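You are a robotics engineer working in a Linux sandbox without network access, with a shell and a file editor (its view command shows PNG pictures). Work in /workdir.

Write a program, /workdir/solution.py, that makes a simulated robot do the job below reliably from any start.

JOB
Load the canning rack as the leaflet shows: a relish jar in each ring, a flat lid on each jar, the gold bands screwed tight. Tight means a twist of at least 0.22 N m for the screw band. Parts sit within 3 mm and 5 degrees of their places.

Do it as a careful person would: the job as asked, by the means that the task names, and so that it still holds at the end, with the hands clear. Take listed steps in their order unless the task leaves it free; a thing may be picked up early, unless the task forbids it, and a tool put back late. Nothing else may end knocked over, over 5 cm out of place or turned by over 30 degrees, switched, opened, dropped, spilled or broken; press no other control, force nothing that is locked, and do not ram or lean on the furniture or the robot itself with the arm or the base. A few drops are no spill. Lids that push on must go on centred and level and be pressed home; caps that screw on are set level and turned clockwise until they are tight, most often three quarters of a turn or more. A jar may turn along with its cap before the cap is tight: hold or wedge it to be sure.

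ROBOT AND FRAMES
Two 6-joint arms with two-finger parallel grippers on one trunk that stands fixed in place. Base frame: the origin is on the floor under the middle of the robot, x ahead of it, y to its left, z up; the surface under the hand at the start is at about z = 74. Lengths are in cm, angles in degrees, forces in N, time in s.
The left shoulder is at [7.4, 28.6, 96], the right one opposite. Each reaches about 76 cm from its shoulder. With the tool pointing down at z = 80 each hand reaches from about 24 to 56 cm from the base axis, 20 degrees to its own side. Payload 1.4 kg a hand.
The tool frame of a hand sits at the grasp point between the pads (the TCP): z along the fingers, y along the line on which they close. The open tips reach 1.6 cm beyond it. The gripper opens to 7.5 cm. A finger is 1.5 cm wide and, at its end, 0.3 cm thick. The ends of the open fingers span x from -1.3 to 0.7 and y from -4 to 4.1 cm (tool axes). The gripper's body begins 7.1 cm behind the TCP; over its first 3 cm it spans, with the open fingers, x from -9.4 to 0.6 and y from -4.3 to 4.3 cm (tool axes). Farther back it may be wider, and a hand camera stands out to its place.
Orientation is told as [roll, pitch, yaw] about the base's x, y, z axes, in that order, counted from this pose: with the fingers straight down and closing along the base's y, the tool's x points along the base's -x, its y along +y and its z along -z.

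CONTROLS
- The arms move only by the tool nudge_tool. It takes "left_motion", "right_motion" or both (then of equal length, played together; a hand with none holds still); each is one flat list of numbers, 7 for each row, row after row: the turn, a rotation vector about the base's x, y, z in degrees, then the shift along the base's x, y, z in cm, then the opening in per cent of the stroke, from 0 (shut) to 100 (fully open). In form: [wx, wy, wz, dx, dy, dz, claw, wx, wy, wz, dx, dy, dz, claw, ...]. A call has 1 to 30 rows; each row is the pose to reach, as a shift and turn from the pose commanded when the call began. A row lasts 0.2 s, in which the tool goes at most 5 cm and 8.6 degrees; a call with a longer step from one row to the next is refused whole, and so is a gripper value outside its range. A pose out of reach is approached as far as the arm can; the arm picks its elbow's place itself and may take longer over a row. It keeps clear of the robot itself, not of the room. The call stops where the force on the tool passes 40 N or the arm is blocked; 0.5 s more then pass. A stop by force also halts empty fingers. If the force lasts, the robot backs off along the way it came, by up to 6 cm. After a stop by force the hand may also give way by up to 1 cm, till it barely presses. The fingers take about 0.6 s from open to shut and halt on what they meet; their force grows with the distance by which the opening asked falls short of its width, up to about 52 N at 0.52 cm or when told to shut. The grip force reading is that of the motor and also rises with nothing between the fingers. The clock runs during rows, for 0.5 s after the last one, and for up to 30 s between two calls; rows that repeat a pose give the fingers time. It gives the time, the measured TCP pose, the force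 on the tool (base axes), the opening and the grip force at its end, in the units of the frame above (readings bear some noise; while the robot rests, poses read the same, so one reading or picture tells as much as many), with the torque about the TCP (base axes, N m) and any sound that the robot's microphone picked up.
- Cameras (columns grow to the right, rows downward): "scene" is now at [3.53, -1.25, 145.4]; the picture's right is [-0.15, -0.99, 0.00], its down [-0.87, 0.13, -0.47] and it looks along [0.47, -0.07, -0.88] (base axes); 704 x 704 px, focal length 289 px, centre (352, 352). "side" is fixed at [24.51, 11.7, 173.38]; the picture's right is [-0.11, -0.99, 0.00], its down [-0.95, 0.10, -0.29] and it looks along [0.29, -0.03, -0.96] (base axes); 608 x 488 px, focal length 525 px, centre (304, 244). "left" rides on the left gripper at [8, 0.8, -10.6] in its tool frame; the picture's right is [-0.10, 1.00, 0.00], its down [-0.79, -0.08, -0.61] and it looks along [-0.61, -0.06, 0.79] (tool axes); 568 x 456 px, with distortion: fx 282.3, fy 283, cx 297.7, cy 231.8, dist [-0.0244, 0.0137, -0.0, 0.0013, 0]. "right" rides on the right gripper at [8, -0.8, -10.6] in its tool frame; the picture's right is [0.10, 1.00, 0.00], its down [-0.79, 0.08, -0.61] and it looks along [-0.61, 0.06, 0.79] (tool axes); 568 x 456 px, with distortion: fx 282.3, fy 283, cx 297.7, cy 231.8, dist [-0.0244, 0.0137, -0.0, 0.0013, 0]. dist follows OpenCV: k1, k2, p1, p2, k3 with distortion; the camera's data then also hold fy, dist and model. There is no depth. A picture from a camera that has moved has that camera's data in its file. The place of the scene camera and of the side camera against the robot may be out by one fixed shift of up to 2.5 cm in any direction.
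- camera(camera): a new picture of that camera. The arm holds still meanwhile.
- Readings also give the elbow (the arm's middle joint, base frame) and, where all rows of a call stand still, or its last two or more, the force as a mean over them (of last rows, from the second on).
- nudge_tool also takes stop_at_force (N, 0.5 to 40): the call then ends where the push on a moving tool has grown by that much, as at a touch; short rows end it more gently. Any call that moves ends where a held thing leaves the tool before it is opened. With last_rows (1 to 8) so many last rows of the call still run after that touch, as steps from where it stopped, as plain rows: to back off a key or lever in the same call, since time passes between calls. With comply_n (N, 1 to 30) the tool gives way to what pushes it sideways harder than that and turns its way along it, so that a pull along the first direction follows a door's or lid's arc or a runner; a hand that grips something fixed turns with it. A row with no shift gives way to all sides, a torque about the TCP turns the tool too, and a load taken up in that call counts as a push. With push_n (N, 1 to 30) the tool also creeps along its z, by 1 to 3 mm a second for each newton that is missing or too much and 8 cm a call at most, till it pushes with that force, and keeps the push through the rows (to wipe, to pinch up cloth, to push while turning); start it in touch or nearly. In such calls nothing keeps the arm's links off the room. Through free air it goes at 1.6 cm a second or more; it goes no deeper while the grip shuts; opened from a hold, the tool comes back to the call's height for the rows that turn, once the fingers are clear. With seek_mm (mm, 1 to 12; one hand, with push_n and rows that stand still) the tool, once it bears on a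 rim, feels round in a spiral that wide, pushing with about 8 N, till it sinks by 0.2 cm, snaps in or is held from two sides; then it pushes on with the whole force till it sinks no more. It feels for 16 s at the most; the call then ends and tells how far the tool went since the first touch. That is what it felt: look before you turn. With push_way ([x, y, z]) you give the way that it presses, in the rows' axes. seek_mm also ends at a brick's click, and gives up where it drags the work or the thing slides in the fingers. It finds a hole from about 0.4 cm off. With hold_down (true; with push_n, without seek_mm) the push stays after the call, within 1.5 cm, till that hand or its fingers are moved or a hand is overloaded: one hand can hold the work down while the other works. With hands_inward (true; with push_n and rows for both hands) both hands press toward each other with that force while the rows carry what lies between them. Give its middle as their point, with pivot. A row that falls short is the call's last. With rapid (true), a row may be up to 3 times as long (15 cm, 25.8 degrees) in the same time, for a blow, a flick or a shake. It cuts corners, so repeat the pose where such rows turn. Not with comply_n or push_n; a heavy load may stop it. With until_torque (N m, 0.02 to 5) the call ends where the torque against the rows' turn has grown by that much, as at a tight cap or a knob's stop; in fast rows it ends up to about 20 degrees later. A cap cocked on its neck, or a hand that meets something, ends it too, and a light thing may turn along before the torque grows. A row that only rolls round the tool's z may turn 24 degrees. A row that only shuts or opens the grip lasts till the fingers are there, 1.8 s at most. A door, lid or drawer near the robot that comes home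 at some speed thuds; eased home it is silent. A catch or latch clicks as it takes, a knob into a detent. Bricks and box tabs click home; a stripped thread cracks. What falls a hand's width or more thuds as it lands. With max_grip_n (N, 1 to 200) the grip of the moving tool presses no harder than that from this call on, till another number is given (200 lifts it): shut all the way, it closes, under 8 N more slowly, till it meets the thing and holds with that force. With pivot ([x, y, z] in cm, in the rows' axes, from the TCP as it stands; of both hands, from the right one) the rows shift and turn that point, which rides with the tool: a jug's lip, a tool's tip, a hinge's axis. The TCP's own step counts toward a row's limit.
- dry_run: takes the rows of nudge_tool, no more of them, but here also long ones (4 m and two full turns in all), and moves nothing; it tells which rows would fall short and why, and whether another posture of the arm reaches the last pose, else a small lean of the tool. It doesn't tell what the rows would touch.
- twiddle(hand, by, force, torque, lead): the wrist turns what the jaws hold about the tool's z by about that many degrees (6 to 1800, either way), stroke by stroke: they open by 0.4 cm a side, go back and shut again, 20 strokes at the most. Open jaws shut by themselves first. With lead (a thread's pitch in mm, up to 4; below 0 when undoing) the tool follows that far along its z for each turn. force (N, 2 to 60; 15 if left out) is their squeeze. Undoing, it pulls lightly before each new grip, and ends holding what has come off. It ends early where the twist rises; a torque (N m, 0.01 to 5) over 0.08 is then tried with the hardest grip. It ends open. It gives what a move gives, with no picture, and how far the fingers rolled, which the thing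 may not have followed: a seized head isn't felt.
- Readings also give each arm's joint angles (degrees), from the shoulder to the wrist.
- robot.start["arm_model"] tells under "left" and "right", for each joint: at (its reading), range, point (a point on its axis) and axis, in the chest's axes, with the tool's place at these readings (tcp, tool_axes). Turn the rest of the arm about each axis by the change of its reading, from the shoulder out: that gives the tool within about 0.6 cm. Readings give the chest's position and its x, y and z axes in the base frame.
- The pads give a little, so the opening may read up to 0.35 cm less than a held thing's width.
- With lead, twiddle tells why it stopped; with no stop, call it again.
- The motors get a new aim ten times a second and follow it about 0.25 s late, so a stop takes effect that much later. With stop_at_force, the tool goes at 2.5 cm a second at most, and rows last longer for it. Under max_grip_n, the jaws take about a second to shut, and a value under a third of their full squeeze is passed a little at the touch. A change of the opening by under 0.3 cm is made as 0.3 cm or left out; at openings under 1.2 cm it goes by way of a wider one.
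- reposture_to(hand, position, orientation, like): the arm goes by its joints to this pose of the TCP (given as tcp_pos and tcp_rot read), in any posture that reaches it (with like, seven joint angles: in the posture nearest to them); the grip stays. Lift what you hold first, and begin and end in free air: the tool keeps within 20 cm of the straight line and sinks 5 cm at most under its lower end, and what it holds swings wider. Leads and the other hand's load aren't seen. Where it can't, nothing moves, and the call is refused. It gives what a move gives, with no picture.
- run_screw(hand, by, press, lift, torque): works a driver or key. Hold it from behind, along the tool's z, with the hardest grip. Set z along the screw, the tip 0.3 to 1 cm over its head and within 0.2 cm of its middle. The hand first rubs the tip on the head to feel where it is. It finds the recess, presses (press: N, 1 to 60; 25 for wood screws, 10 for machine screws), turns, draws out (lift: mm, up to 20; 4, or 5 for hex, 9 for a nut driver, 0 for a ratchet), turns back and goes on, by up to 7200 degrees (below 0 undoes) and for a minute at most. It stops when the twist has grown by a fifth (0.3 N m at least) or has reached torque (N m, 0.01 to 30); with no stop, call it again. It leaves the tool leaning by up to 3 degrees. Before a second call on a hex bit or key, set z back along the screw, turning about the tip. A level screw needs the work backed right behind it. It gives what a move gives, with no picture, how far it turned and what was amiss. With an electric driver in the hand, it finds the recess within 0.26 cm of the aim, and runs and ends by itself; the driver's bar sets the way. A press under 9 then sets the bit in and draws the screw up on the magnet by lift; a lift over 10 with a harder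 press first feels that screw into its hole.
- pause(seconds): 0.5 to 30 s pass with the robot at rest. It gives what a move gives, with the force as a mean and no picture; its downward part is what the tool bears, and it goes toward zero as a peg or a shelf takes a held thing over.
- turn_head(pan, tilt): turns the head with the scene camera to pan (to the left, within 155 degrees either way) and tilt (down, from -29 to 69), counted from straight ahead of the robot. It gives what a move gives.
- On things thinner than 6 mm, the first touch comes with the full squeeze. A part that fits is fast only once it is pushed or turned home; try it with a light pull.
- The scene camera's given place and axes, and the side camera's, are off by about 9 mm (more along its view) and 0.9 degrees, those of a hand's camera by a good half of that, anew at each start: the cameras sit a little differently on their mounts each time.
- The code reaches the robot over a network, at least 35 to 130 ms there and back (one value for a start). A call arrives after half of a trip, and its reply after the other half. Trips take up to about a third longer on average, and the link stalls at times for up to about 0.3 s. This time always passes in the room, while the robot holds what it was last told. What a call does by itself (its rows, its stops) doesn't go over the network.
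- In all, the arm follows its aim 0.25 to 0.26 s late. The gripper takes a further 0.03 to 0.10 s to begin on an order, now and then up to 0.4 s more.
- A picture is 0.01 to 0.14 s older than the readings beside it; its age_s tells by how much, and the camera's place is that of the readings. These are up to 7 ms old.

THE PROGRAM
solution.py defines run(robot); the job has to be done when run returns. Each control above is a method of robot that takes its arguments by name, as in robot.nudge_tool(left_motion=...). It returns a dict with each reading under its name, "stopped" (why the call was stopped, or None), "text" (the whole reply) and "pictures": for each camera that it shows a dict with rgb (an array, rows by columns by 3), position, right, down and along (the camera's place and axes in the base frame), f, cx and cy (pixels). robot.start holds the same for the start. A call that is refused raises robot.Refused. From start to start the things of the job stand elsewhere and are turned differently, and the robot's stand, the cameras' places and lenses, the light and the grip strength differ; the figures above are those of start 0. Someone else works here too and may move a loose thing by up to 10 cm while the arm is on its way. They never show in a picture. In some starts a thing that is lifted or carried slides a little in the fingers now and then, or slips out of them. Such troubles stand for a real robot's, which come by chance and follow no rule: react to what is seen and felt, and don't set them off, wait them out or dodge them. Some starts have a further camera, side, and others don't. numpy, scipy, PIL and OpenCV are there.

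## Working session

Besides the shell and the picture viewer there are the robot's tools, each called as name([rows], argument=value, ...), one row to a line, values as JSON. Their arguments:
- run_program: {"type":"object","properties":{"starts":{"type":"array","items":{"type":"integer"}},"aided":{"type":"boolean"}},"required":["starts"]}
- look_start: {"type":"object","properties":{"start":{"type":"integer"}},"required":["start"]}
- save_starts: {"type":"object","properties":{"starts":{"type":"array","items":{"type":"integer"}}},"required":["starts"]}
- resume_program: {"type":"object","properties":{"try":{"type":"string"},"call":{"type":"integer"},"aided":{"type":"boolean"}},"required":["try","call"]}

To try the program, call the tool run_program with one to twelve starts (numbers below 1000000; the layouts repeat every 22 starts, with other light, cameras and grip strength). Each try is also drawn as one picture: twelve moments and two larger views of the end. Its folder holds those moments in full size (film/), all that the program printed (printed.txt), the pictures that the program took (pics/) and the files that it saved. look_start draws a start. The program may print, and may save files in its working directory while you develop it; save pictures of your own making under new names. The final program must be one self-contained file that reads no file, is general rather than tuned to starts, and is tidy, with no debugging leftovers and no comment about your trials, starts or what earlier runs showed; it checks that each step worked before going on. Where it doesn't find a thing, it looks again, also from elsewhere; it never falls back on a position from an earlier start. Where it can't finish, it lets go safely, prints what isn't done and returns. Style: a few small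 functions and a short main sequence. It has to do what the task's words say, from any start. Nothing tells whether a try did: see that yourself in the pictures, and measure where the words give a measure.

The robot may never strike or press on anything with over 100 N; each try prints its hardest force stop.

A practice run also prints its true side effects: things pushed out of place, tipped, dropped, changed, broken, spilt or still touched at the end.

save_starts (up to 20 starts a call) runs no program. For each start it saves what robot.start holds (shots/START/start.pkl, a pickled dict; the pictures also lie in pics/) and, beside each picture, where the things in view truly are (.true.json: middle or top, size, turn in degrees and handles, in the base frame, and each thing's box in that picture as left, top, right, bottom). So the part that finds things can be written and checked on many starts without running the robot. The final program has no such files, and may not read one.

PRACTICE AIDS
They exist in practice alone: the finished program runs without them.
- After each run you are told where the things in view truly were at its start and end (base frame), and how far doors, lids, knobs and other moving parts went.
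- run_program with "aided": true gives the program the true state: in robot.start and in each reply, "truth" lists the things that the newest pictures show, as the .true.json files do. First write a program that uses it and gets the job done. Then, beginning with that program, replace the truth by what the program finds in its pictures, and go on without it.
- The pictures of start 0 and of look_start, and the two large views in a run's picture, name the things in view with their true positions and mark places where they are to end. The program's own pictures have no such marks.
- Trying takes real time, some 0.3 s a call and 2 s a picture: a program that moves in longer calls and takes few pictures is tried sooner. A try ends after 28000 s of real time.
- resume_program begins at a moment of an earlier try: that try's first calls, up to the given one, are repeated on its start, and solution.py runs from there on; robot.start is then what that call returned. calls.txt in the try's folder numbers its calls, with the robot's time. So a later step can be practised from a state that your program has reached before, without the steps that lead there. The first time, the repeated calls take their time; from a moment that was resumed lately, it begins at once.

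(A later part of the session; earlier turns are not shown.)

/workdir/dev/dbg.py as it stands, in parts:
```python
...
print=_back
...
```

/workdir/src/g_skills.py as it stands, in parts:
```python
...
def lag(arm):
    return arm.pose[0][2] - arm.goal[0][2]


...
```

```bash
cd /workdir; sed -n 86,110p runs/049_start207/out.txt | sed 's/ rack \[.*//; s/  */ /g; s/\[ /[/g; s/ \]/]/g' | cut -c1-170; cat dev/t52.py | head -30; cat dev/t53.py | head -40
```

```text
146 NEXT lid [36.2 -25.58 76.2] r p20 h8 c4.1 ring 1
150 note#38 l(36,-26)1.8 [0, 2, 4]
150 plan r p20 h8 c4.1 -> r p20 h128 c3.9
152 fit#39 lid moved [-0.09 -0.17 0.05] s0.85 err [-1.84 -0.45 -0.] t0
154 shut w5.0 trim[0. 0. 0.]
157 sight#40 True err [-1.64 -0.09 0.01] 0.0
157 fit#40 jar moved [0.03 -0.1 -0.] s0.53 err [-1.63 -0.02 0.01] t0
157 over: held [0.35 -0.04 1.3] target-ring [0.03 -0.1 7.65]
157 line_up lag-0.13
159 fit#41 lid moved [0.02 -0. 0.01] s0.71 err [-1.64 -0.14 -0.02] t1
159 fit#41 body moved [-0.03 0.02 0.03] s0.51 err [-1.65 -0.01 0.04] t0
161 fit#42 lid moved [0.01 0. 0.] s0.72 err [-1.65 -0.14 -0.02] t1
161 fit#42 body moved [-0. -0.01 0.1] s0.52 err [-1.66 -0.02 0.1] t0
163 fit#43 lid moved [0.01 -0.01 0.] s0.72 err [-1.62 -0.12 0.01] t0
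163 fit#43 body moved [0.03 -0.01 0.1] s0.50 err [-1.63 -0.03 0.11] t0
165 fit#44 lid moved [0. 0.01 -0.01] s0.72 err [-1.62 -0.13 0.01] t0
165 fit#44 body moved [0.01 -0.03 0.13] s0.52 err [-1.62 -0.06 0.14] t0
167 fit#45 lid moved [-0.01 0.01 -0.01] s0.69 err [-1.57 -0.24 -0.03] t0
167 fit#45 body moved [0.01 -0.03 0.17] s0.50 err [-1.61 -0.08 0.18] t0
167 lined jar [0.02 -0.18 0.] y-122 t0 lid [-0.2 0.3 1.] y21 t0
170 fit#46 body moved [0.11 -0.13 -0.01] s0.51 err [-1.5 -0.21 0.17] t0
170 fit#46 lid moved [-0.15 0.13 0.02] s0.73 err [-1.44 -0.38 0.1] t3
170 relish 0.03
170 SEATED jar [0.02 -0.18 0.] y-122 t0 lid [-0.2 0.3 0.1] y21 t3
170 STEP [1, 2, 2, 2]
import re,glob,numpy as np,sys
np.set_printoptions(precision=2,suppress=True,sign=' ',floatmode='fixed')
V=lambda s:np.array(s.split(),float)
for f in sorted(glob.glob(f'/workdir/runs/{sys.argv[1]}_start*/out.txt')):
    T=open(f,errors='ignore').read()
    for b in T.split('NEXT ')[1:]:
        if not b.startswith('lid') or 'lined' not in b: continue
        m=re.search(r'-> (\w) p(\d+) h(-?\d+)',b);h=np.radians(int(m[3]));R=np.array([[np.cos(h),np.sin(h),0],[-np.sin(h),np.cos(h),0],[0,0,1]])
        l=re.search(r'lined +jar \[(.*?)\].*?lid \[(.*?)\] y\S+ t(\d+)',b)
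        if not l: continue
        r=b[l.end():]
        held=V(re.search(r'held \[(.*?)\]',b)[1])
        jb=re.search(r'body moved \[(.*?)\]',r);ld=re.search(r'lid moved \[(.*?)\].* t(\d+)',r)
        if ld: print(f[-12:-8],m[1],m[2].rjust(2),'held',held,'lined',R@V(l[2]),'jar',(R@V(jb[1]))[:2],'lid',(R@V(ld[1]))[:2],'t'+ld[2],'nudges',len(re.findall('shut',r.split('SEATED')[0].split('TROUBLE')[0])))
import sys,re,glob
for f in sorted(glob.glob(f'/workdir/runs/{sys.argv[1]}_*/out.txt')):
    o='';band=False
    for l in open(f):
        if ' plan ' in l: p=l.split('->')[1].strip()
        b=re.search(r'band \[(.*?)\] y\S+ t(\d+)',l)
        if 'lined' in l and b: o+=f"\n  {p} lined [{' '.join(b[1].split())}] t{b[2]}:"
        if 'felt' in l and b: o+=f" {l.split()[2][3:]}({','.join(b[1].split())})"
    print(f.split('/')[-2],o)
```

```bash
cd /workdir; cat src/b_vision.py
```

```text
# ---------------------------------------------------------------- finding the parts

# Stretches of each outline: where, radius, height, and whether the kind's colour lies inside (1) or outside (-1).
OUTLINES = {
    "jar": [("far", 2.16, 6.6, 1), ("sides", 2.61, (1.5, 5), 1), ("near", 2.6, 0.75, 0.4), ("far", 2.48, 7.8, 0),
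            ("near", 2.16, 6.62, 0), ("near", 2.25, 7.77, 0), ("sides", 2.95, (0.5, 5.5), 0), ("near", 2.92, 0.2, 0)],
    "body": [("sides", 2.6, (0.8, 5.5), 1), ("near", 2.57, 0.77, 0.4), ("sides", 2.94, (0.5, 3), 0),
             ("sides", 2.95, (3, 5.6), 0), ("near", 2.2, 6.6, 0), ("near", 2.96, 5.64, 0), ("near", 2.92, 0.12, 0)],
    "lid": [("far", 2.56, 0.3, 1), ("near", 2.56, 0.2, 1), ("far", 2.09, 0.33, 0), ("far", 1.95, 0.14, 0)],
    "band": [("far", 2.83, 1.38, 1), ("near", 2.93, 0, 1), ("near", 2.1, 1.38, -1), ("far", 2.07, 1.38, 0),
             ("near", 2.88, 1.35, 0), ("sides", 2.08, 1.38, 0)],
    "closed": [("sides", 2.6, (0.8, 5.5), 1), ("near", 2.57, 0.77, 0.4), ("sides", 2.94, (0.5, 3), 0),
               ("sides", 2.95, (3, 5.6), 0), ("near", 2.96, 5.64, 0), ("near", 2.92, 0.12, 0), ("near", 2.9, 6.7, 0),
               ("near", 2.84, 8.08, 0), ("sides", 2.88, (6.8, 8), 0)],
    "rack": [("far", 10.95, 0, 1), ("near", 10.95, 0, 1)]}
COLOUR = {"jar": 0, "body": 0, "closed": 0, "band": 1, "lid": 2, "rack": 3}
LEAST = {"jar": 0.38, "band": 0.33, "lid": 0.55, "rack": 0.42}
SHOWN = {"jar": 0.3, "band": 0.62, "lid": 0.5}
SHARP = {"jar": 0.25, "body": 0.25, "closed": 0.25, "band": 0.35, "lid": 0.35}


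def colour_marks(logs):
    """Per pixel, how much it looks like relish, like gold, like bright metal and like any bare metal."""
    red, green, blue = logs
    bright = np.percentile(red, 90)
    lit = (red > bright - 0.7) & (red < 5.54)
    tint = green - 0.61 * red - 0.39 * blue
    tint -= np.median(tint[lit])
    warmth = red - blue - min(np.percentile((red - blue)[lit], 3), 0.25)
    gold = np.clip(tint / 0.22, 0, 1) * np.clip((red - green - 0.12) / 0.12, 0, 1)
    relish = np.clip(abs(tint) / 0.15, 0, 1) * np.clip(1 - 2 * gold * (warmth > 1), 0, 1)
    shine = cv2.morphologyEx(blue, cv2.MORPH_CLOSE, np.ones((5, 5))) - bright
    pale = np.clip((0.36 - warmth) / 0.2, 0, 1) * np.clip((shine + 0.9) / 0.35, 0, 1)
    grey = np.clip((0.45 - warmth) / 0.2, 0, 1) * np.clip((shine + 1.5) / 0.35, 0, 1)
    return np.dstack([relish, gold, pale, grey]).astype(np.float32)


def edge_marks(logs):
    """Per pixel, how much an edge stands out from its surroundings, with twice the angle of its normal."""
    tones = np.dstack([logs[1], 1.5 * (logs[0] - logs[2])])
    slopes = (cv2.Sobel(tones, -1, 1, 0) + 1j * cv2.Sobel(tones, -1, 0, 1)) / 8
    size = np.linalg.norm(slopes, axis=2) + 1e-6
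    edges = (slopes ** 2).sum(2) / size / (0.4 * size + cv2.GaussianBlur(size, (0, 0), 2.5) + 0.012)
    return np.dstack([edges.real, edges.imag]).astype(np.float32)


def astride(view, stretch, centres, reach):
    """Pixels just inside and just outside one stretch of an outline, stood at each centre."""
    part, radius, height, _ = stretch
    step, toward = np.linspace(-1, 1, 20), view.point - centres
    tangent = np.arccos(np.minimum(radius / span(view.point, centres), 0.9))[:, None]
    angle = {"near": 1.4 * step, "far": np.pi + 1.55 * step, "sides": tangent * np.sign(step)}[part]
    angle = np.arctan2(toward[:, 1:2], toward[:, :1]) + angle
    outward = np.stack([np.cos(angle), np.sin(angle), 0 * angle], axis=-1)
    points = centres[:, None] + outward * radius + UP * np.interp(abs(step), [0, 1], np.broadcast_to(height, 2))[:, None]
    normal = np.cross(UP if part == "sides" else np.cross(UP, outward), points - view.point)
    normal *= np.sign((normal * outward).sum(-1, keepdims=True)) / np.linalg.norm(normal, axis=-1, keepdims=True)
    return view.project(points - reach * normal), view.project(points + reach * normal)


def presence(view, kind, centres):
    """How fully the colour of a kind fills its outline and stops there."""
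    colour, total = np.ascontiguousarray(view.marks[..., COLOUR[kind]]), 0
    for stretch in OUTLINES[kind]:
        if stretch[3]:
            inner, outer = astride(view, stretch, centres, np.sign(stretch[3]) * (0.9 if kind == "rack" else 0.45))
            fill = lookup(colour, inner) - (1.7 if kind in ("lid", "rack") else 1) * lookup(colour, outer)
            total += abs(stretch[3]) * np.nan_to_num(fill).mean(1)
    return total / sum(abs(stretch[3]) for stretch in OUTLINES[kind])


def match(view, kind, centres, blur=0):
    """How well the edges of the picture run along the outline of a kind."""
    edges, total = cv2.GaussianBlur(view.edges, (0, 0), blur) if blur else view.edges, 0
    for stretch in OUTLINES[kind]:
        inner, outer = astride(view, stretch, centres, 0.01)
        normal = (outer - inner) @ [1, 1j]
        total += np.nan_to_num((lookup(edges, inner / 2 + outer / 2) @ [1, -1j] * (normal / abs(normal)) ** 2).real).mean(1)
    return total / len(OUTLINES[kind])


def grid(centre, radius, step, axes=np.eye(3)):
    offsets = np.mgrid[-radius:radius + 1e-6:step, -radius:radius + 1e-6:step, 0:1].reshape(3, -1).T
    return centre + offsets[np.linalg.norm(offsets, axis=1) < radius + 1e-6] @ axes


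def likeness(view, kind, centres):
    """A forgiving score for a kind standing at each centre."""
    return match(view, kind, centres, 1.3) + 0.5 * presence(view, kind, centres)


def polish(view, kind, best, guess, spread):
    """Climbs from best to where the outline matches most sharply, without straying far from guess."""
    ray = (best - view.point) / np.linalg.norm(best - view.point)
    across = np.cross(ray, UP) / np.linalg.norm(ray[:2])
    steps = np.mgrid[-2:3, -2:3, -2:3].reshape(3, -1).T @ [3 * ray, across, np.cross(ray, across)]
    for step, blur in ((0.08, 1), (0.05, 0.7), (0.03, 0), (0.02, 0)):
        centres = best + steps * step
        scores = match(view, kind, centres, blur) - 0.01 * (((centres - guess) / spread) ** 2).sum(1)
        weights = np.exp((scores - scores.max()) / 0.005)
        best = weights @ centres / weights.sum()
    return best, scores.max()


def fit(view, kind, guess, radius, doubt=0.3):
    """The foot of a part within radius of guess, whose height is in doubt by so much, and how clearly it shows."""
    centres, found = grid(guess, radius, 0.15), []
    scores = likeness(view, kind, centres)
    for _ in range(4):
        best = centres[np.argmax(scores)]
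        scores[span(centres, best) < 0.35] = -1
        found.append(polish(view, kind, best, guess, [radius, radius, doubt]))
    return max(found, key=lambda pair: pair[1])


def fit_lid(view, guess):
    """The same for a loose lid. It may lie on its peg or on the table, which shows only from close by."""
    high, low = (fit(view, "lid", view.on_level(view.project(guess), z)[0], 0.8, 0.03) for z in (PEG, TABLE))
    return low if low[1] > high[1] + np.interp(np.linalg.norm(guess - view.point), [30, 45], [0, 0.2]) else high


def fit_fallen(view, near):
    """How clearly a jar shows lying on the table about near, with its foot, the heading of its mouth and its tilt."""
    point, axes, found = view.point, view.axes, []
    for heading, tilt in itertools.product(range(0, 360, 5), (75, 90)):
        frame = spin(heading) @ rot([0, tilt, 0])
        view.point, view.axes = point @ frame, frame.T @ axes
        feet = grid(near + UP * (abs(frame[2]) @ [2.95, 0, 3.9]), 4, 0.4) @ frame - UP * 3.9
        best = feet[np.argmax(likeness(view, "body", feet))]
        foot, _ = polish(view, "body", best, best, 0.7)
        found.append((likeness(view, "body", foot[None])[0], frame @ foot, heading, tilt))
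    view.point, view.axes = point, axes
    return max(found, key=lambda fallen: fallen[0])


def uncovered(view, mouth):
    """Whether the relish shows in the mouth of a jar."""
    return np.nanmean(view.sample(view.marks, grid(mouth, 1.7, 0.2))[:, 0]) > 0.25


def blank(view, foot, radius, height):
    """Takes the pixels of an upright cylinder out of the view's marks."""
    outline = view.project(foot + np.vstack([circle(16) * radius + UP * z for z in (0, height)]))
    for marks in (view.marks, view.edges):
        cv2.fillConvexPoly(marks, cv2.convexHull(outline.astype(np.int32)), 0)


def spot(view, kind, centres, count):
    """Up to count places where a kind shows, clearest first; each is then blanked."""
    found, centres, judge = [], centres[view.shows(centres)], likeness if kind == "lid" else presence
    while len(found) < count and len(centres):
        scores = np.concatenate([judge(view, kind, some) for some in np.array_split(centres, len(centres) // 4000 + 1)])
        if scores.max() < LEAST[kind]:
            break
        best = centres[np.argmax(scores)]
        foot, score = (best, 1) if kind == "rack" else fit_lid(view, best) if kind == "lid" else fit(view, kind, best, 0.8, 0.03)
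        if score > 0.18:
            found.append(foot)
        blank(view, best, SIZE[kind][0], min(SIZE[kind][1], 6))
        centres = centres[(scores > LEAST[kind] / 2) & (span(centres, best) > 4.5)]
    return found


def read_table(view, centre):
    """Cells of the table that show wood, paper, and paper that stands up; the rack at centre tells what white is."""
    red, _, blue = np.log(cv2.GaussianBlur(view.rgb, (0, 0), 1) + 8).transpose(2, 0, 1)
    warmth = view.sample(red - blue, CELLS) - np.percentile(view.sample(red - blue, grid(centre, 9, 0.5)), 30)
    away = span(CELLS, centre)
    brown = warmth > 0.78 * np.nanpercentile(warmth[abs(away - 15) < 2], 70)
    white = (warmth < 0.23) & (view.sample(red, CELLS) > np.percentile(red, 90) - 0.8)
    white &= (away > 13) & (CELLS[..., 0] > LEDGE[0] + 4)
    wood, paper, standing = np.zeros((3, *away.shape), np.uint8)
    for mask, least in ((brown, 100), (white, 300)):
        solid = cv2.morphologyEx(mask.astype(np.uint8), cv2.MORPH_OPEN, np.ones((3, 3)))
        for contour in cv2.findContours(solid, cv2.RETR_EXTERNAL, cv2.CHAIN_APPROX_NONE)[0]:
            if cv2.contourArea(contour) > least:
                upright = mask is white and CELLS[contour[:, 0, 1], 0, 0].max() > 85
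                cv2.fillPoly(standing if upright else paper if mask is white else wood, [contour], 1)
                if upright:
                    cv2.fillConvexPoly(standing, cv2.convexHull(contour), 1)
    return wood > 0, paper + standing > 0, standing > 0
```

```bash
cd /workdir; cat > dev/t90.py <<'E'
import sys,re,glob,numpy as np
V=lambda s:np.array(s.split(),float)
for f in sorted(glob.glob(f'/workdir/runs/{sys.argv[1]}_*/out.txt')):
    T=open(f,errors='ignore').read(); print(f.split('/')[-2])
    for b in T.split('NEXT ')[1:]:
        if not b.startswith('band') or 'lined' not in b: continue
        p=re.search(r'-> (\w p\d+ h-?\d+)',b)[1]
        L=re.findall(r'lined .*?lid \[(.*?)\] y\S+ t(\d+) band \[(.*?)\]',b)
        F=re.findall(r'felt lag(\S+)',b)
        S=re.findall(r'felt .*?lid \[(.*?)\]',b)
        print('  ',p.ljust(12),'lid',V(L[0][0]),'t'+L[0][1],'band',[tuple(V(l[2])[:2].tolist()) for l in L],'pecks',len(F),'last',F[-1],'lid after',V(S[-1]) if S else None)
E
python3 dev/t90.py 049 | cut -c1-190
```

```text
049_start200
   r p35 h81    lid [-0.1 -0.1 -0. ] t0 band [(-0.2, 0.0)] pecks 1 last -0.68 lid after [-0.1  0.  -0. ]
   r p40 h69    lid [ 0.   0.1 -0. ] t0 band [(-0.2, 0.4), (-0.2, -0.4), (-0.1, -0.3), (-0.2, -0.3)] pecks 32 last -0.18 lid after [ 0.1  0.  -0. ]
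   l p30 h29    lid [ 0.1  0.  -0. ] t0 band [(0.1, -0.1)] pecks 1 last -0.77 lid after [ 0.1  0.  -0. ]
   r p20 h107   lid [ 0.  0. -0.] t0 band [(-0.1, 0.1)] pecks 6 last -0.85 lid after [ 0.  0. -0.]
   r p30 h100   lid [-0.1  0.  -0. ] t0 band [(-0.2, -0.1)] pecks 1 last -0.80 lid after [ 0.  0. -0.]
049_start201
   l p8 h106    lid [ 0.  -0.1 -0. ] t0 band [(0.2, 0.1)] pecks 2 last -0.49 lid after [-0.1  0.  -0. ]
   l p20 h127   lid [ 0.  0. -0.] t0 band [(0.0, 0.1)] pecks 5 last -0.78 lid after [-0.1  0.1 -0. ]
   l p35 h92    lid [ 0.  0. -0.] t0 band [(0.1, 0.0), (0.2, 0.1), (0.1, 0.0), (0.2, 0.1)] pecks 26 last -0.74 lid after [ 0.  0. -0.]
   l p20 h117   lid [ 0.  0. -0.] t0 band [(0.1, 0.2)] pecks 3 last -0.67 lid after [ 0.   0.1 -0. ]
049_start205
   l p20 h74    lid [ 0.   0.1 -0. ] t0 band [(0.0, 0.2)] pecks 1 last -0.77 lid after [ 0.1  0.1 -0. ]
   l p20 h87    lid [ 0.1  0.1 -0. ] t0 band [(0.1, 0.2)] pecks 1 last -0.79 lid after [ 0.  0. -0.]
   l p35 h92    lid [ 0.1  0.1 -0. ] t0 band [(0.0, 0.0)] pecks 1 last -0.81 lid after [ 0.  0. -0.]
   l p14 h89    lid [ 0.  0. -0.] t0 band [(0.1, 0.0)] pecks 5 last -0.77 lid after [ 0.  0. -0.]
049_start207
   r p20 h86    lid [ 0.  0. -0.] t0 band [(0.0, 0.2)] pecks 1 last -0.61 lid after [ 0.   0.1 -0. ]
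   r p35 h89    lid [ 0.  0. -0.] t0 band [(0.0, -0.1)] pecks 1 last -0.85 lid after [ 0.  0. -0.]
   r p30 h126   lid [ 0.  -0.1 -0. ] t0 band [(-0.1, 0.1)] pecks 1 last -0.73 lid after [ 0.1 -0.1 -0. ]
   l p45 h30    lid [-0.2  0.2  0.1] t3 band [(-0.1, -0.2), (-0.3, -0.3), (-0.1, -0.1)] pecks 28 last -0.55 lid after [-1.4  3.8  0.2]
049_start210
   l p25 h33    lid [ 0.1 -0.1 -0. ] t0 band [(0.1, 0.0)] pecks 1 last -0.66 lid after [ 0.  -0.1 -0. ]
   r p20 h86    lid [ 0.   0.1 -0. ] t0 band [(0.1, 0.2)] pecks 2 last -0.63 lid after [ 0.  0. -0.]
   r p40 h99    lid [ 0.  0. -0.] t0 band [(0.0, 0.1)] pecks 1 last -0.75 lid after [-0.1  0.1 -0. ]
   r p30 h122   lid [-0.1  0.  -0. ] t0 band [(0.0, 0.2)] pecks 1 last -0.71 lid after [ 0.   0.1 -0. ]
049_start212
   l p40 h21    lid [ 0.  0. -0.] t0 band [(-0.4, -0.1), (-0.1, -0.1)] pecks 9 last -0.80 lid after [ 0.1 -0.1 -0. ]
   l p35 h46    lid [ 0.1  0.  -0. ] t0 band [(-0.1, -0.1)] pecks 1 last -0.88 lid after [ 0.  0. -0.]
   r p25 h90    lid [ 0.1  0.  -0. ] t0 band [(-0.1, 0.4)] pecks 8 last -0.57 lid after [ 0.  0. -0.]
   r p40 h93    lid [-0.1  0.  -0. ] t0 band [(-0.2, 0.5), (-0.3, 0.4), (-0.2, 0.4), (-0.2, 0.3)] pecks 32 last -0.63 lid after [ 0.   0.1 -0. ]
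049_start216
   l p25 h31    lid [ 0.   0.1 -0. ] t0 band [(0.0, 0.1)] pecks 1 last -0.81 lid after [ 0.  0. -0.]
   l p40 h66    lid [ 0.  0. -0.] t0 band [(0.1, 0.1)] pecks 1 last -0.76 lid after [ 0.  0. -0.]
   r p40 h87    lid [ 0.  0. -0.] t0 band [(-0.2, 0.0)] pecks 1 last -0.52 lid after [-0.1 -0.1 -0. ]
049_start219
   l p8 h74     lid [ 0.  0. -0.] t0 band [(0.1, 0.0)] pecks 1 last -0.85 lid after [ 0.  -0.1 -0. ]
   l p20 h47    lid [-0.1 -0.1 -0. ] t0 band [(-0.1, -0.2)] pecks 1 last -0.75 lid after [ 0.  0. -0.]
   l p25 h71    lid [-0.1 -0.1 -0. ] t0 band [(0.1, 0.0)] pecks 1 last -0.70 lid after [ 0.  0. -0.]
   r p45 h126   lid [ 0.  0. -0.] t0 band [(0.0, 0.0)] pecks 5 last -0.79 lid after [ 0.  0. -0.]
```

```bash
cd /workdir; cat > dev/t91.py <<'E'
import sys,re,glob,numpy as np
np.set_printoptions(precision=2,suppress=True,sign=' ',floatmode='fixed')
V=lambda s:np.array(s.split(),float)
for r in sys.argv[1:]:
  for f in sorted(glob.glob(f'/workdir/runs/{r}_*/out.txt')):
    T=open(f,errors='ignore').read(); o=f.split('/')[-2][4:]+': '
    for b in T.split('NEXT ')[1:]:
        if not b.startswith('lid') or 'SEATED' not in b: continue
        s=re.search(r'SEATED .*?lid \[(.*?)\] y\S+ t(\d+)',b)
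        l=re.search(r'lined +jar \[(.*?)\].*?lid \[(.*?)\] y\S+ t(\d+)',b)
        if not s or not l: continue
        m=re.findall(r'lid moved \[(.*?)\]',b[l.end():s.start()])
        o+=f"lined {np.linalg.norm(V(l[2])[:2]):.2f} seen {'>'.join('%.2f'%np.linalg.norm(V(x)[:2]) for x in m)} true {np.linalg.norm(V(s[1])[:2]):.2f} t{s[2]} | "
    print(o)
E
python3 dev/t91.py 046 049
```

```text
start100: 
start102: lined 0.14 seen 0.11 true 0.00 t0 | lined 0.14 seen 0.83>0.16 true 0.45 t4 | lined 0.10 seen 0.05 true 0.10 t0 | lined 0.28 seen 0.07 true 0.00 t0 | 
start106: lined 0.14 seen 0.17 true 0.14 t0 | lined 0.32 seen 0.39>0.07 true 0.00 t0 | lined 0.50 seen 0.43>0.97>0.11 true 0.10 t0 | 
start107: lined 0.10 seen 0.04 true 0.00 t0 | lined 0.14 seen 2.05>0.11 true 0.00 t0 | lined 0.10 seen 0.05 true 0.10 t0 | lined 0.14 seen 0.11 true 0.14 t0 | 
start91: 
start94: lined 0.32 seen 0.30>0.05 true 0.00 t0 | lined 0.10 seen 1.11>0.04 true 0.10 t0 | lined 0.32 seen 0.60>0.05 true 0.00 t0 | lined 0.22 seen 0.22>0.03 true 0.00 t0 | 
start95: lined 0.00 seen 0.04 true 0.00 t0 | lined 0.22 seen 0.02 true 0.10 t0 | lined 0.28 seen 0.07 true 0.00 t0 | lined 0.10 seen 1.23>0.42>0.02 true 0.00 t0 | 
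start98: lined 0.28 seen 0.04 true 0.10 t0 | lined 0.22 seen 0.14 true 0.00 t0 | lined 0.14 seen 0.08 true 0.10 t0 | lined 0.58 seen 0.40>0.05 true 0.10 t0 | 
start200: lined 0.20 seen 0.10 true 0.14 t0 | lined 0.10 seen 0.10 true 0.10 t0 | lined 0.00 seen 0.02 true 0.00 t0 | lined 0.20 seen 0.05 true 0.10 t0 | 
start201: lined 0.28 seen 0.17 true 0.10 t0 | lined 0.20 seen 0.35>0.03 true 0.00 t0 | lined 0.32 seen 0.43>0.02 true 0.00 t0 | lined 0.41 seen 0.53>0.01 true 0.00 t0 | 
start205: lined 0.10 seen 0.11 true 0.10 t0 | lined 0.14 seen 0.05 true 0.10 t0 | lined 0.82 seen 0.29>0.29>0.08 true 0.00 t0 | lined 0.10 seen 0.07 true 0.00 t0 | 
start207: lined 0.22 seen 0.26>0.11 true 0.00 t0 | lined 0.22 seen 0.11 true 0.00 t0 | lined 0.36 seen 0.20 true 0.36 t3 | lined 0.14 seen 0.17 true 0.10 t0 | 
start210: lined 0.10 seen 0.07 true 0.14 t0 | lined 0.14 seen 0.06 true 0.10 t0 | lined 0.00 seen 0.05 true 0.00 t0 | lined 1.06 seen 1.25>0.08 true 0.00 t0 | 
start212: lined 0.14 seen 0.09 true 0.00 t0 | lined 0.10 seen 0.07 true 0.10 t0 | lined 0.14 seen 0.04 true 0.10 t0 | lined 0.10 seen 0.08 true 0.10 t0 | 
start216: lined 0.22 seen 0.03 true 0.10 t0 | lined 0.22 seen 0.65>0.02 true 0.00 t0 | lined 0.22 seen 0.13 true 0.00 t0 | lined 0.10 seen 0.08 true 0.10 t0 | 
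start219: lined 0.14 seen 0.01 true 0.00 t0 | lined 0.14 seen 0.11 true 0.14 t0 | lined 0.22 seen 0.16 true 0.10 t0 | lined 0.20 seen 0.11 true 0.00 t0 | 
```

```bash
cd /workdir; python3 dev/t53.py 049 | awk 'length($0)>140 || /^049/' | sed 's/0\././g' | cut -c1-260; cat src/d_arm.py | sed -n 20,165p
```

```text
049_start200 
  r p40 h69 c8.6 lined [-.2 .4 1.5] t0: .22(-.1,.4,1.3) .22(-.2,.4,1.3) .18(-.1,.3,1.2) .20(-.1,.4,1.2) .19(-.2,.3,1.2) .18(.,.2,1.2) .19(-.1,.4,1.3) .24(-.4,.,1.3)
  r p40 h69 c8.6 lined [-.2 -.4 1.8] t1: -.18(-.2,-.4,1.3) -.17(-.3,-.4,1.3) -.17(-.2,-.5,1.3) -.19(-.1,-.3,1.3) -.20(-.5,-.6,1.3) -.18(-.1,-.6,1.3) -.18(-.4,-.4,1.3) -.18(-.4,-.7,1.3)
  r p40 h69 c8.6 lined [-.1 -.3 1.8] t0: -.15(-.3,-.1,1.3) -.12(-.4,-.2,1.3) -.15(-.3,-.2,1.2) -.15(-.3,.,1.3) -.13(-.5,-.2,1.3) -.16(-.2,-.1,1.3) -.13(-.5,-.1,1.3) -.15(-.3,-.2,1.3)
  r p40 h69 c8.6 lined [-.2 -.3 1.9] t0: -.17(-.2,-.4,1.2) -.20(-.2,-.5,1.2) -.17(.,-.4,1.2) -.15(-.1,-.3,1.2) -.15(-.3,-.8,1.3) -.15(.1,-.5,1.2) -.16(-.4,-.5,1.2) -.18(-.1,-.7,1.2)
  r p20 h107 c3.9 lined [-.1 .1 1.7] t0: -.18(-.2,.,1.3) -.19(-.2,.1,1.2) -.17(-.3,-.1,1.3) -.17(-.1,.,1.2) -.18(-.4,-.1,1.3) -.85(.,.,.5)
049_start201 
  l p35 h92 c4.7 lined [.1 . 1.6] t0: -.08(.2,.1,1.2) -.09(.2,.2,1.2) -.08(.3,.,1.2) -.10(.4,.2,1.2) -.06(.3,.1,1.2) -.07(.7,.,1.3) -.07(.4,.3,1.2) -.07(.4,-.1,1.2)
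  l p35 h92 c4.7 lined [.2 .1 1.8] t0: -.04(.3,.1,1.2) -.06(.3,.1,1.2) -.05(.5,.,1.3) -.06(.4,.3,1.2) -.04(.2,.,1.2) -.05(.6,.1,1.2) -.07(.2,.3,1.2) -.05(.3,-.2,1.2)
  l p35 h92 c4.7 lined [.1 . 1.7] t0: -.09(.3,.,1.2) -.09(.3,.,1.2) -.10(.4,-.1,1.2) -.08(.3,.1,1.3) -.10(.3,-.2,1.2) -.10(.6,.1,1.2) -.12(.2,.1,1.2) -.11(.3,-.2,1.2)
049_start205 
049_start207 
  l p45 h30 c5.3 lined [-.1 -.2 1.8] t0: .03(-.3,-.1,1.4) .06(-.4,.1,1.4) .04(-.3,-.1,1.4) .03(-.2,.1,1.4) .03(-.5,.,1.4) .06(-.2,-.2,1.4) .05(-.3,.,1.4) .06(-.4,-.2,1.4)
  l p45 h30 c5.3 lined [-.3 -.3 1.7] t0: .05(-.1,-.1,1.4) .01(-.3,.1,1.4) .07(-.1,-.2,1.4) .03(.,.1,1.4) .01(-.2,-.1,1.4) .04(.1,-.1,1.4) .05(-.2,.3,1.4) .05(-.1,-.3,1.4)
  l p45 h30 c5.3 lined [-.1 -.1 1.9] t0: .03(-.3,-.1,1.4) .05(-.4,-.2,1.4) .03(-.2,-.3,1.4) .05(-.3,.1,1.4) .04(-.5,-.3,1.4) -.24(-.2,-.2,1.1) -.22(-.6,-.1,1.1) -.22(-.3,-.4,1.1)
049_start210 
049_start212 
  l p40 h21 c6.1 lined [-.4 -.1 2.] t1: -.15(-.3,-.2,1.3) -.16(-.4,-.2,1.3) -.16(-.4,-.3,1.3) -.17(-.4,-.1,1.3) -.15(-.5,-.1,1.3) -.18(-.3,-.3,1.3) -.16(-.4,-.1,1.3) -.20(-.5,-.3,1.3)
  r p25 h90 c5.0 lined [-.1 .4 1.7] t2: -.00(.1,.4,1.2) -.06(.1,.4,1.2) -.04(.,.3,1.2) -.05(.2,.4,1.2) -.11(.,.2,1.1) -.12(.1,.2,1.1) -.09(.1,.3,1.2) -.57(.,.,.7)
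  r p40 h93 c6.5 lined [-.2 .5 1.6] t2: .05(-.2,.6,1.2) .06(-.2,.7,1.2) .09(-.2,.7,1.2) .07(-.1,.6,1.2) .08(-.2,.6,1.2) .09(-.2,.5,1.2) .10(-.2,.7,1.2) .07(-.4,.4,1.2)
  r p40 h93 c6.5 lined [-.3 .4 1.7] t2: .02(-.2,.5,1.2) .00(-.2,.5,1.2) .01(-.2,.4,1.2) .01(-.1,.6,1.2) .04(-.4,.4,1.3) .00(-.1,.5,1.2) -.00(-.2,.6,1.2) .02(-.4,.3,1.3)
  r p40 h93 c6.5 lined [-.2 .4 1.7] t2: .00(-.2,.4,1.2) -.03(-.2,.4,1.2) -.04(-.1,.3,1.2) -.03(-.1,.5,1.2) -.03(-.2,.3,1.2) -.01(-.2,.3,1.2) .02(-.3,.4,1.2) -.03(-.3,.2,1.2)
  r p40 h93 c6.5 lined [-.2 .3 1.6] t2: -.03(-.1,.3,1.2) -.04(-.2,.3,1.2) -.03(.,.3,1.2) -.03(-.2,.5,1.2) .02(-.3,.1,1.2) .02(.,.5,1.2) -.01(-.3,.5,1.2) -.63(.,.1,.6)
049_start216 
049_start219 
    inner = np.full_like(x, claw * 0.0375)
    fingers = [np.c_[x, side * y, z, 0 * x] for side in (1, -1) for y in (inner, inner + np.interp(z, [-6, 1.5], [2, 0.3]))]
    body = chain([(x, y, -7.8, 0.7) for x, y in ((-0.1, 3.6), (-8.7, 3.6), (-8.7, -3.6), (-0.1, -3.6), (-0.1, 3.6))], 1.5)
    wrist = chain([(-4.4, 0, -10.5, 3), (-4.4, 0, -16.6, 4), (-4.4, 0, -24, 4)], 3)
    return np.vstack([*fingers, body, wrist, chain([(-1.5, 0, -12.2, 0.9), (7, 0, -11.8, 0.9)], 1.5), [(8.8, 0, -11.7, 1.9)]])


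class Arm:
    """One arm, addressed in true poses: its readings are corrected by a model fitted to its camera's views."""

    def __init__(self, robot, name):
        self.robot, self.name, self.side = robot, name, SIDE[name]
        self.shoulder = np.array([6.0, 30 * self.side, 96])
        self.error, self.mount = np.zeros(17), np.array(MOUNT[name][0])
        self.claw, self.load, self.sightings = 100, None, []
        self.take(robot.start)
        self.begin()

    def begin(self):
        """Starts afresh from where the hand is."""
        self.sent, self.aimed, self.goal = self.read, self.read, self.pose
        self.trim, self.drag, self.press = np.zeros(6), np.zeros(6), 0

    def take(self, reply):
        axes = Rotation.from_euler("xyz", reply[self.name + "_tcp_rot"], degrees=True).as_matrix() @ DOWN
        self.read = np.array(reply[self.name + "_tcp_pos"]), axes
        self.width = reply[self.name + "_grip_width"]
        self.twist = reply[self.name + "_moment"][2]
        self.reply = reply

    @property
    def pose(self):
        return self.to_true(*self.read)

    def bearing(self, point):
        return np.degrees(np.arctan2(point[..., 1] - self.shoulder[1], point[..., 0] - self.shoulder[0]))

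    def to_true(self, point, axes):
        joints, _ = inverse(self.side, point, axes)
        (plain,), (plain_axes,) = forward(self.side, joints)
        (true,), (true_axes,) = forward(self.side, joints, self.error)
        return true + point - plain, true_axes @ plain_axes.T @ axes

    def to_read(self, point, axes):
        read, read_axes = point, axes
        for _ in range(4):
            true, true_axes = self.to_true(read, read_axes)
            read, read_axes = read + point - true, axes @ true_axes.T @ read_axes
        return read, read_axes

    def levers(self, joints):
        """How many metres the tool rises for each radian of each joint."""
        points, _ = forward(self.side, joints + np.vstack([np.zeros(6), np.eye(6) * 0.01]))
        return (points[1:, 2] - points[0, 2]) / 100 / np.radians(0.01)

    def give(self):
        """How many cm the hand yields to one newton from below."""
        return 100 * (self.levers(inverse(self.side, *self.read)[0]) ** 2 / STIFFNESS).sum()

    def lead(self, point, axes):
        """The pose to command so that the soft, rubbing joints get to this read pose and press down as asked."""
        joints, before = inverse(self.side, point, axes)[0], inverse(self.side, *self.aimed)[0]
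        self.aimed, self.drag = (point, axes), np.clip(self.drag + (joints - before) / 0.08, -1, 1)
        bend = FRICTION * self.drag - np.degrees(self.press * self.levers(joints) / STIFFNESS)
        (plain, bent), (plain_axes, bent_axes) = forward(self.side, [joints, joints + bend])
        return point + bent - plain, bent_axes @ plain_axes.T @ axes

    def look(self):
        view = View(self.robot.camera(camera=self.name)["pictures"][self.name])
        axes = view.axes @ rot(MOUNT[self.name][1]).T
        view.read = view.point - axes @ MOUNT[self.name][0], axes
        return self.locate(view)

    def locate(self, view):
        view.tool = point, axes = self.to_true(*view.read)
        view.point = point + axes @ self.mount
        view.axes = axes @ rot(self.error[14:]) @ rot(MOUNT[self.name][1])
        return view

    def find_mount(self, views):
        """Places the camera on the hand from where the open fingertips appear."""
        view = self.locate(views[0])
        rays = view.rays(finger_apexes(np.max([v.rgb[..., 0] for v in views], axis=0))) @ view.tool[1]
        rays /= np.linalg.norm(rays[:, ::2], axis=1, keepdims=True)
        self.mount = APEX * [1, 0, 1] - rays.mean(0) * 2 * APEX[1] / (rays[1, 1] - rays[0, 1])

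    def send(self, poses, **options):
        """Plays read poses as rows."""
        for first in range(0, len(poses), 30):
            point, axes = self.sent
            rows = [[*rotvec(a @ axes.T), *(p - point), self.claw] for p, a in poses[first:first + 30]]
            self.take(self.robot.nudge_tool(**{self.name + "_motion": np.ravel(rows).tolist()}, **options))
            self.sent = poses[first + len(rows) - 1]
            short = "out of reach" in self.reply["text"] and np.linalg.norm(self.read[0] - self.sent[0]) > 2.5
            if self.reply["stopped"] or short:
                self.begin()
                raise Trouble(f"the {self.name} arm stopped: {self.reply['stopped'] or 'out of reach'}")

    def follow(self, path, speed=10, rest=1, press=0):
        """An eased move through true poses at about speed cm/s."""
        self.goal, self.press = path[-1], press - (JAR_WEIGHT if self.load and self.load[0] == "jar" else 0)
        path = [self.aimed] + [(p + self.trim[:3], rot(self.trim[3:]) @ a) for p, a in itertools.starmap(self.to_read, path)]
        points, turns = np.array([p for p, _ in path]), Rotation.from_matrix([a for _, a in path])
        times = [np.linalg.norm(np.diff(points, axis=0), axis=1) / speed, (turns[1:] * turns[:-1].inv()).magnitude() / 0.68,
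                 abs(np.diff(inverse(self.side, points, turns.as_matrix())[0][:, :4], axis=0)).max(1) / 50]
        times = np.r_[0, np.cumsum(np.max(times, axis=0) + 1e-4)]
        steps = np.minimum(np.arange(1, 400) / 3, 1)
        count = np.searchsorted([np.minimum(steps[:n], steps[:n][::-1]).sum() for n in range(400)], times[-1] / 0.2)
        shares = np.cumsum(np.minimum(steps[:count], steps[:count][::-1]))
        moments = np.r_[shares / shares[-1], [1] * rest] * times[-1]
        rows = np.array([np.interp(moments, times, column) for column in points.T]).T
        turns = Slerp(times, turns)(moments).as_matrix()
        outward = (rows - self.shoulder) / np.linalg.norm(rows - self.shoulder, axis=1, keepdims=True)
        rows += outward * np.minimum(inverse(self.side, rows, turns)[1] - 0.25, 0)[:, None]
        self.send([self.lead(*pose) for pose in zip(rows, turns)])

    def move(self, point, axes=None, **options):
        self.follow([(point, self.goal[1] if axes is None else axes)], **options)

    def rise(self, height, **options):
        self.move(self.goal[0] + UP * height, **options)

    def relax(self):
        """Stops pushing toward a goal that the hand has not reached."""
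        self.aimed, self.trim = self.sent, np.zeros(6)
        self.move(*self.pose)

    def hop(self):
        """Goes up in one step, which also frees a hand that has come too near the robot's ledge."""
        self.send([(self.sent[0] + UP * 4, self.sent[1])] * 3)
        self.aimed, self.goal = self.sent, self.pose

    def jaws(self, claw, force=200):
        self.claw = claw
        self.send([self.sent] * (2 if claw else 5), max_grip_n=force)

    def settle(self, within=0.12, most=2.5):
        """Takes out what friction and load leave between the goal and the readings."""
        target, target_axes = self.to_read(*self.goal)
        for _ in range(3):
            miss = np.r_[target - self.read[0], rotvec(target_axes @ self.read[1].T)]
            if np.linalg.norm(miss[:3] * [1, 1, 0.6]) < within and np.linalg.norm(miss[3:]) < 10 * within:
                break
            step = 0.7 * miss
            self.trim += step
            if np.linalg.norm(self.trim[:3]) > most:
```

```bash
cd /workdir; cat > dev/t92.py <<'E'
import sys,re,glob,numpy as np
np.set_printoptions(precision=2,suppress=True,sign=' ',floatmode='fixed')
V=lambda s:np.array(s.split(),float)
A=[]
for r in sys.argv[1:]:
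  for f in sorted(glob.glob(f'/workdir/runs/{r}_*/out.txt')):
    T=open(f,errors='ignore').read()
    for b in T.split('NEXT ')[1:]:
        if not b.startswith('band') or 'lined' not in b: continue
        m=re.search(r'-> (\w) p(\d+) h(-?\d+)',b);h=np.radians(int(m[3]));R=np.array([[np.cos(h),np.sin(h),0],[-np.sin(h),np.cos(h),0],[0,0,1]])
        for x in re.finditer(r'fit#(\d+) band moved .*? s(\S+) err \[(.*?)\].*\n.*body moved .*? s(\S+) err \[(.*?)\].*\n\d+ lined',b):
            e=R@(V(x[3])-V(x[5])); A.append((int(m[2]),*e,float(x[2]),float(x[4])))
            if np.linalg.norm(e[:2])>0.25: print(f.split('/')[-2],m[0],x[1],e,x[2],x[4])
A=np.array(A);print(len(A))
for lo,hi in ((0,21),(21,36),(36,50)):
    B=A[(A[:,0]>=lo)&(A[:,0]<hi)]
    X=np.c_[B[:,3],np.ones(len(B))];c=np.linalg.lstsq(X,B[:,1],rcond=None)[0]
    print(lo,hi,len(B),'mean',B[:,1:4].mean(0),'sd',B[:,1:4].std(0),'along~z',c,'res',(B[:,1]-X@c).std().round(2))
E
python3 dev/t92.py 046 048 049
```

```text
0Traceback (most recent call last):
  File "/workdir/dev/t92.py", line 16, in <module>
    B=A[(A[:,0]>=lo)&(A[:,0]<hi)]
         ~^^^^^
IndexError: too many indices for array: array is 1-dimensional, but 2 were indexed
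```

```bash
cd /workdir; sed -i 's/\\n\\d+ lined/\\n\\d+ +lined/' dev/t92.py; grep -a -B2 -m1 "lined" runs/049_start200/out.txt | cut -c1-120; python3 dev/t92.py 046 048 049
```

```text
124    fit#31 lid moved [-0.08 -0.26  0.11] s0.62 err [-0.59 -0.29 -0.15] t0
124    fit#31 body moved [-0.01 -0.01  0.1 ] s0.49 err [-0.64 -0.37 -0.08] t0
124    lined  jar [-0.16 -0.1   0.  ] y-172 t0 lid [-0.2  0.   0.8] y-47 t0 rack [48.6  2.9] -89
046_start94 -> r p45 h83 77 [ 0.31 -0.01 -0.03] 0.71 0.39
049_start200 -> r p40 h69 64 [ 0.32 -0.06 -0.06] 0.79 0.29
049_start200 -> r p40 h69 67 [ 0.43 -0.04 -0.14] 0.76 0.33
049_start200 -> r p40 h69 69 [ 0.40  0.01 -0.08] 0.81 0.34
049_start200 -> r p40 h69 72 [ 0.44  0.07 -0.19] 0.80 0.33
049_start207 -> l p45 h30 77 [ 0.35  0.07 -0.06] 0.64 0.47
049_start207 -> l p45 h30 79 [ 0.36  0.00 -0.05] 0.63 0.48
049_start207 -> l p45 h30 84 [ 0.35 -0.02 -0.10] 0.67 0.45
049_start207 -> l p45 h30 85 [ 0.41  0.02 -0.01] 0.69 0.46
049_start212 -> l p40 h21 59 [ 0.39 -0.03 -0.17] 0.78 0.36
049_start212 -> l p40 h21 62 [ 0.24 -0.06 -0.11] 0.82 0.36
049_start212 -> r p40 h93 95 [ 0.26 -0.01 -0.10] 0.79 0.21
049_start212 -> r p40 h93 100 [ 0.25  0.07 -0.03] 0.76 0.24
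155
0 21 77 mean [-0.07  0.01  0.03] sd [ 0.08  0.05  0.07] along~z [-0.72 -0.05] res 0.06
21 36 41 mean [ 0.02 -0.00 -0.05] sd [ 0.06  0.05  0.06] along~z [-0.47 -0.00] res 0.06
36 50 37 mean [ 0.19  0.00 -0.08] sd [ 0.14  0.04  0.07] along~z [-0.58  0.14] res 0.13
```

```bash
cd /workdir; cat > dev/t93.py <<'E'
import sys,re,glob,numpy as np
np.set_printoptions(precision=2,suppress=True,sign=' ',floatmode='fixed')
V=lambda s:np.array(s.split(),float)
O=[]
for r in sys.argv[2:]:
  for f in sorted(glob.glob(f'/workdir/runs/{r}_*/out.txt')):
    T=open(f,errors='ignore').read()
    for b in T.split('NEXT ')[1:]:
        K=sys.argv[1]
        if not b.startswith(K) or 'lined' not in b: continue
        m=re.search(r'-> (\w) p(\d+) h(-?\d+)',b);h=np.radians(int(m[3]));R=np.array([[np.cos(h),np.sin(h),0],[-np.sin(h),np.cos(h),0],[0,0,1]])
        s=re.search(r'sight#\d+ True err \[(.*?)\]',b)
        if int(m[2])<35: continue
        E=[(R@(V(x[3])-V(x[5])),R@(V(x[5])-V(s[1])) if s else np.zeros(3),float(x[2]),float(x[4]),x[1]) for x in re.finditer(r'fit#(\d+) '+K+r' moved .*? s(\S+) err \[(.*?)\].*\n.*body moved .*? s(\S+) err \[(.*?)\].*\n\d+ +lined',b)]
        if E: O.append((int(m[2]),f.split('/')[-2],m[1],E[0][4],np.mean([e[0] for e in E],0),np.mean([e[1] for e in E],0),round(np.mean([e[2] for e in E]),2),round(np.mean([e[3] for e in E]),2)))
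for o in sorted(O,key=lambda o:o[0]): print(*o)
E
python3 dev/t93.py band 046 048 049; echo; python3 dev/t93.py lid 046 048 049
```

```text
35 046_start102 l 79 [ 0.12 -0.05 -0.11] [ 0.22  0.16  0.01] 0.88 0.3
35 046_start107 r 65 [ 0.01 -0.07 -0.12] [ 0.00  0.00  0.00] 0.85 0.47
35 046_start94 r 103 [ 0.01 -0.06 -0.02] [ 0.28  0.17 -0.08] 0.86 0.5
35 046_start95 l 180 [ 0.01 -0.03  0.01] [-0.18  0.10  0.06] 0.85 0.58
35 046_start98 r 59 [ 0.03  0.05 -0.03] [-0.09 -0.08 -0.02] 0.82 0.5
35 046_start98 l 65 [ 0.06 -0.05 -0.05] [ 0.00  0.00  0.00] 0.86 0.38
35 049_start200 r 59 [ 0.14 -0.08  0.02] [-0.66 -0.28  0.33] 0.77 0.43
35 049_start201 l 107 [-0.00  0.07  0.05] [-0.02 -0.06 -0.00] 0.85 0.5
35 049_start205 l 73 [ 0.05  0.06 -0.10] [ 0.00  0.00  0.00] 0.78 0.33
35 049_start207 r 64 [ 0.04  0.08 -0.11] [ 0.00  0.00  0.00] 0.81 0.28
35 049_start212 l 67 [ 0.21  0.01 -0.18] [ 0.00  0.00  0.00] 0.79 0.5
40 046_start102 l 61 [ 0.17  0.01 -0.15] [ 0.24  0.05  0.07] 0.87 0.25
40 046_start102 l 86 [ 0.15  0.01 -0.05] [ 0.00  0.00  0.00] 0.88 0.5
40 046_start102 r 103 [ 0.02 -0.04  0.04] [ 0.30  0.10  0.00] 0.8 0.25
40 046_start107 r 60 [ 0.08 -0.03 -0.01] [ 0.00  0.00  0.00] 0.8 0.49
40 048_start102 r 29 [ 0.10  0.01 -0.08] [-0.03 -0.18 -0.02] 0.76 0.43
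40 049_start200 r 64 [ 0.40 -0.00 -0.12] [ 0.06 -0.03 -0.07] 0.79 0.32
40 049_start210 r 69 [-0.03  0.01 -0.07] [ 0.00  0.00  0.00] 0.86 0.49
40 049_start212 l 59 [ 0.32 -0.05 -0.14] [ 0.00  0.00  0.00] 0.8 0.36
40 049_start212 r 85 [ 0.17  0.01 -0.04] [ 0.47  0.43  0.09] 0.78 0.22
40 049_start216 l 77 [-0.02 -0.04 -0.01] [ 0.00  0.00  0.00] 0.9 0.53
40 049_start216 r 86 [ 0.11 -0.01 -0.07] [-0.16 -0.24  0.02] 0.84 0.52
45 046_start94 r 77 [ 0.31 -0.01 -0.03] [ 0.00  0.00  0.00] 0.71 0.39
45 049_start207 l 77 [ 0.37  0.02 -0.06] [ 0.19  0.15  0.01] 0.66 0.46
45 049_start219 r 88 [ 0.14 -0.04 -0.08] [-0.03 -0.10  0.11] 0.79 0.49

35 046_start98 r 34 [-0.17  0.05  0.13] [-0.18 -0.13  0.14] 0.68 0.49
35 046_start98 l 40 [-0.01 -0.14  0.01] [ 0.00  0.00  0.00] 0.65 0.44
35 048_start94 l 22 [-0.02  0.11  0.03] [-0.43  0.03  0.05] 0.71 0.43
35 049_start216 l 39 [-0.11  0.01  0.03] [-0.25 -0.11  0.22] 0.67 0.51
40 046_start102 l 34 [ 0.11 -0.03 -0.15] [ 0.00  0.00  0.00] 0.59 0.37
40 046_start102 l 56 [ 0.45 -0.05 -0.15] [-0.23 -0.09 -0.08] 0.63 0.49
40 046_start107 r 32 [ 0.09 -0.06 -0.11] [ 0.14 -0.09 -0.07] 0.67 0.43
40 046_start94 l 35 [-0.12  0.05  0.03] [ 0.00  0.00  0.00] 0.63 0.34
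40 048_start102 r 22 [-0.09  0.06  0.11] [ 0.07 -0.02 -0.10] 0.62 0.44
40 049_start212 l 53 [ 0.10 -0.01  0.00] [-0.21  0.01 -0.20] 0.61 0.44
40 049_start216 r 56 [ 0.05 -0.10 -0.02] [-0.25 -0.28  0.01] 0.69 0.52
45 046_start106 l 41 [ 0.47  0.00 -0.15] [-0.25 -0.20  0.16] 0.61 0.52
45 046_start98 r 53 [ 0.49  0.18  0.02] [ 0.48  0.06 -0.20] 0.49 0.43
45 048_start106 l 43 [ 0.33 -0.06 -0.15] [-0.37 -0.19  0.09] 0.54 0.5
45 048_start106 l 53 [ 0.11  0.10 -0.04] [ 0.00  0.00  0.00] 0.63 0.45
45 049_start212 l 31 [-0.04 -0.07 -0.03] [ 0.00  0.00  0.00] 0.52 0.38
45 049_start216 l 65 [ 0.13  0.00 -0.08] [ 0.00  0.00  0.00] 0.69 0.54
```

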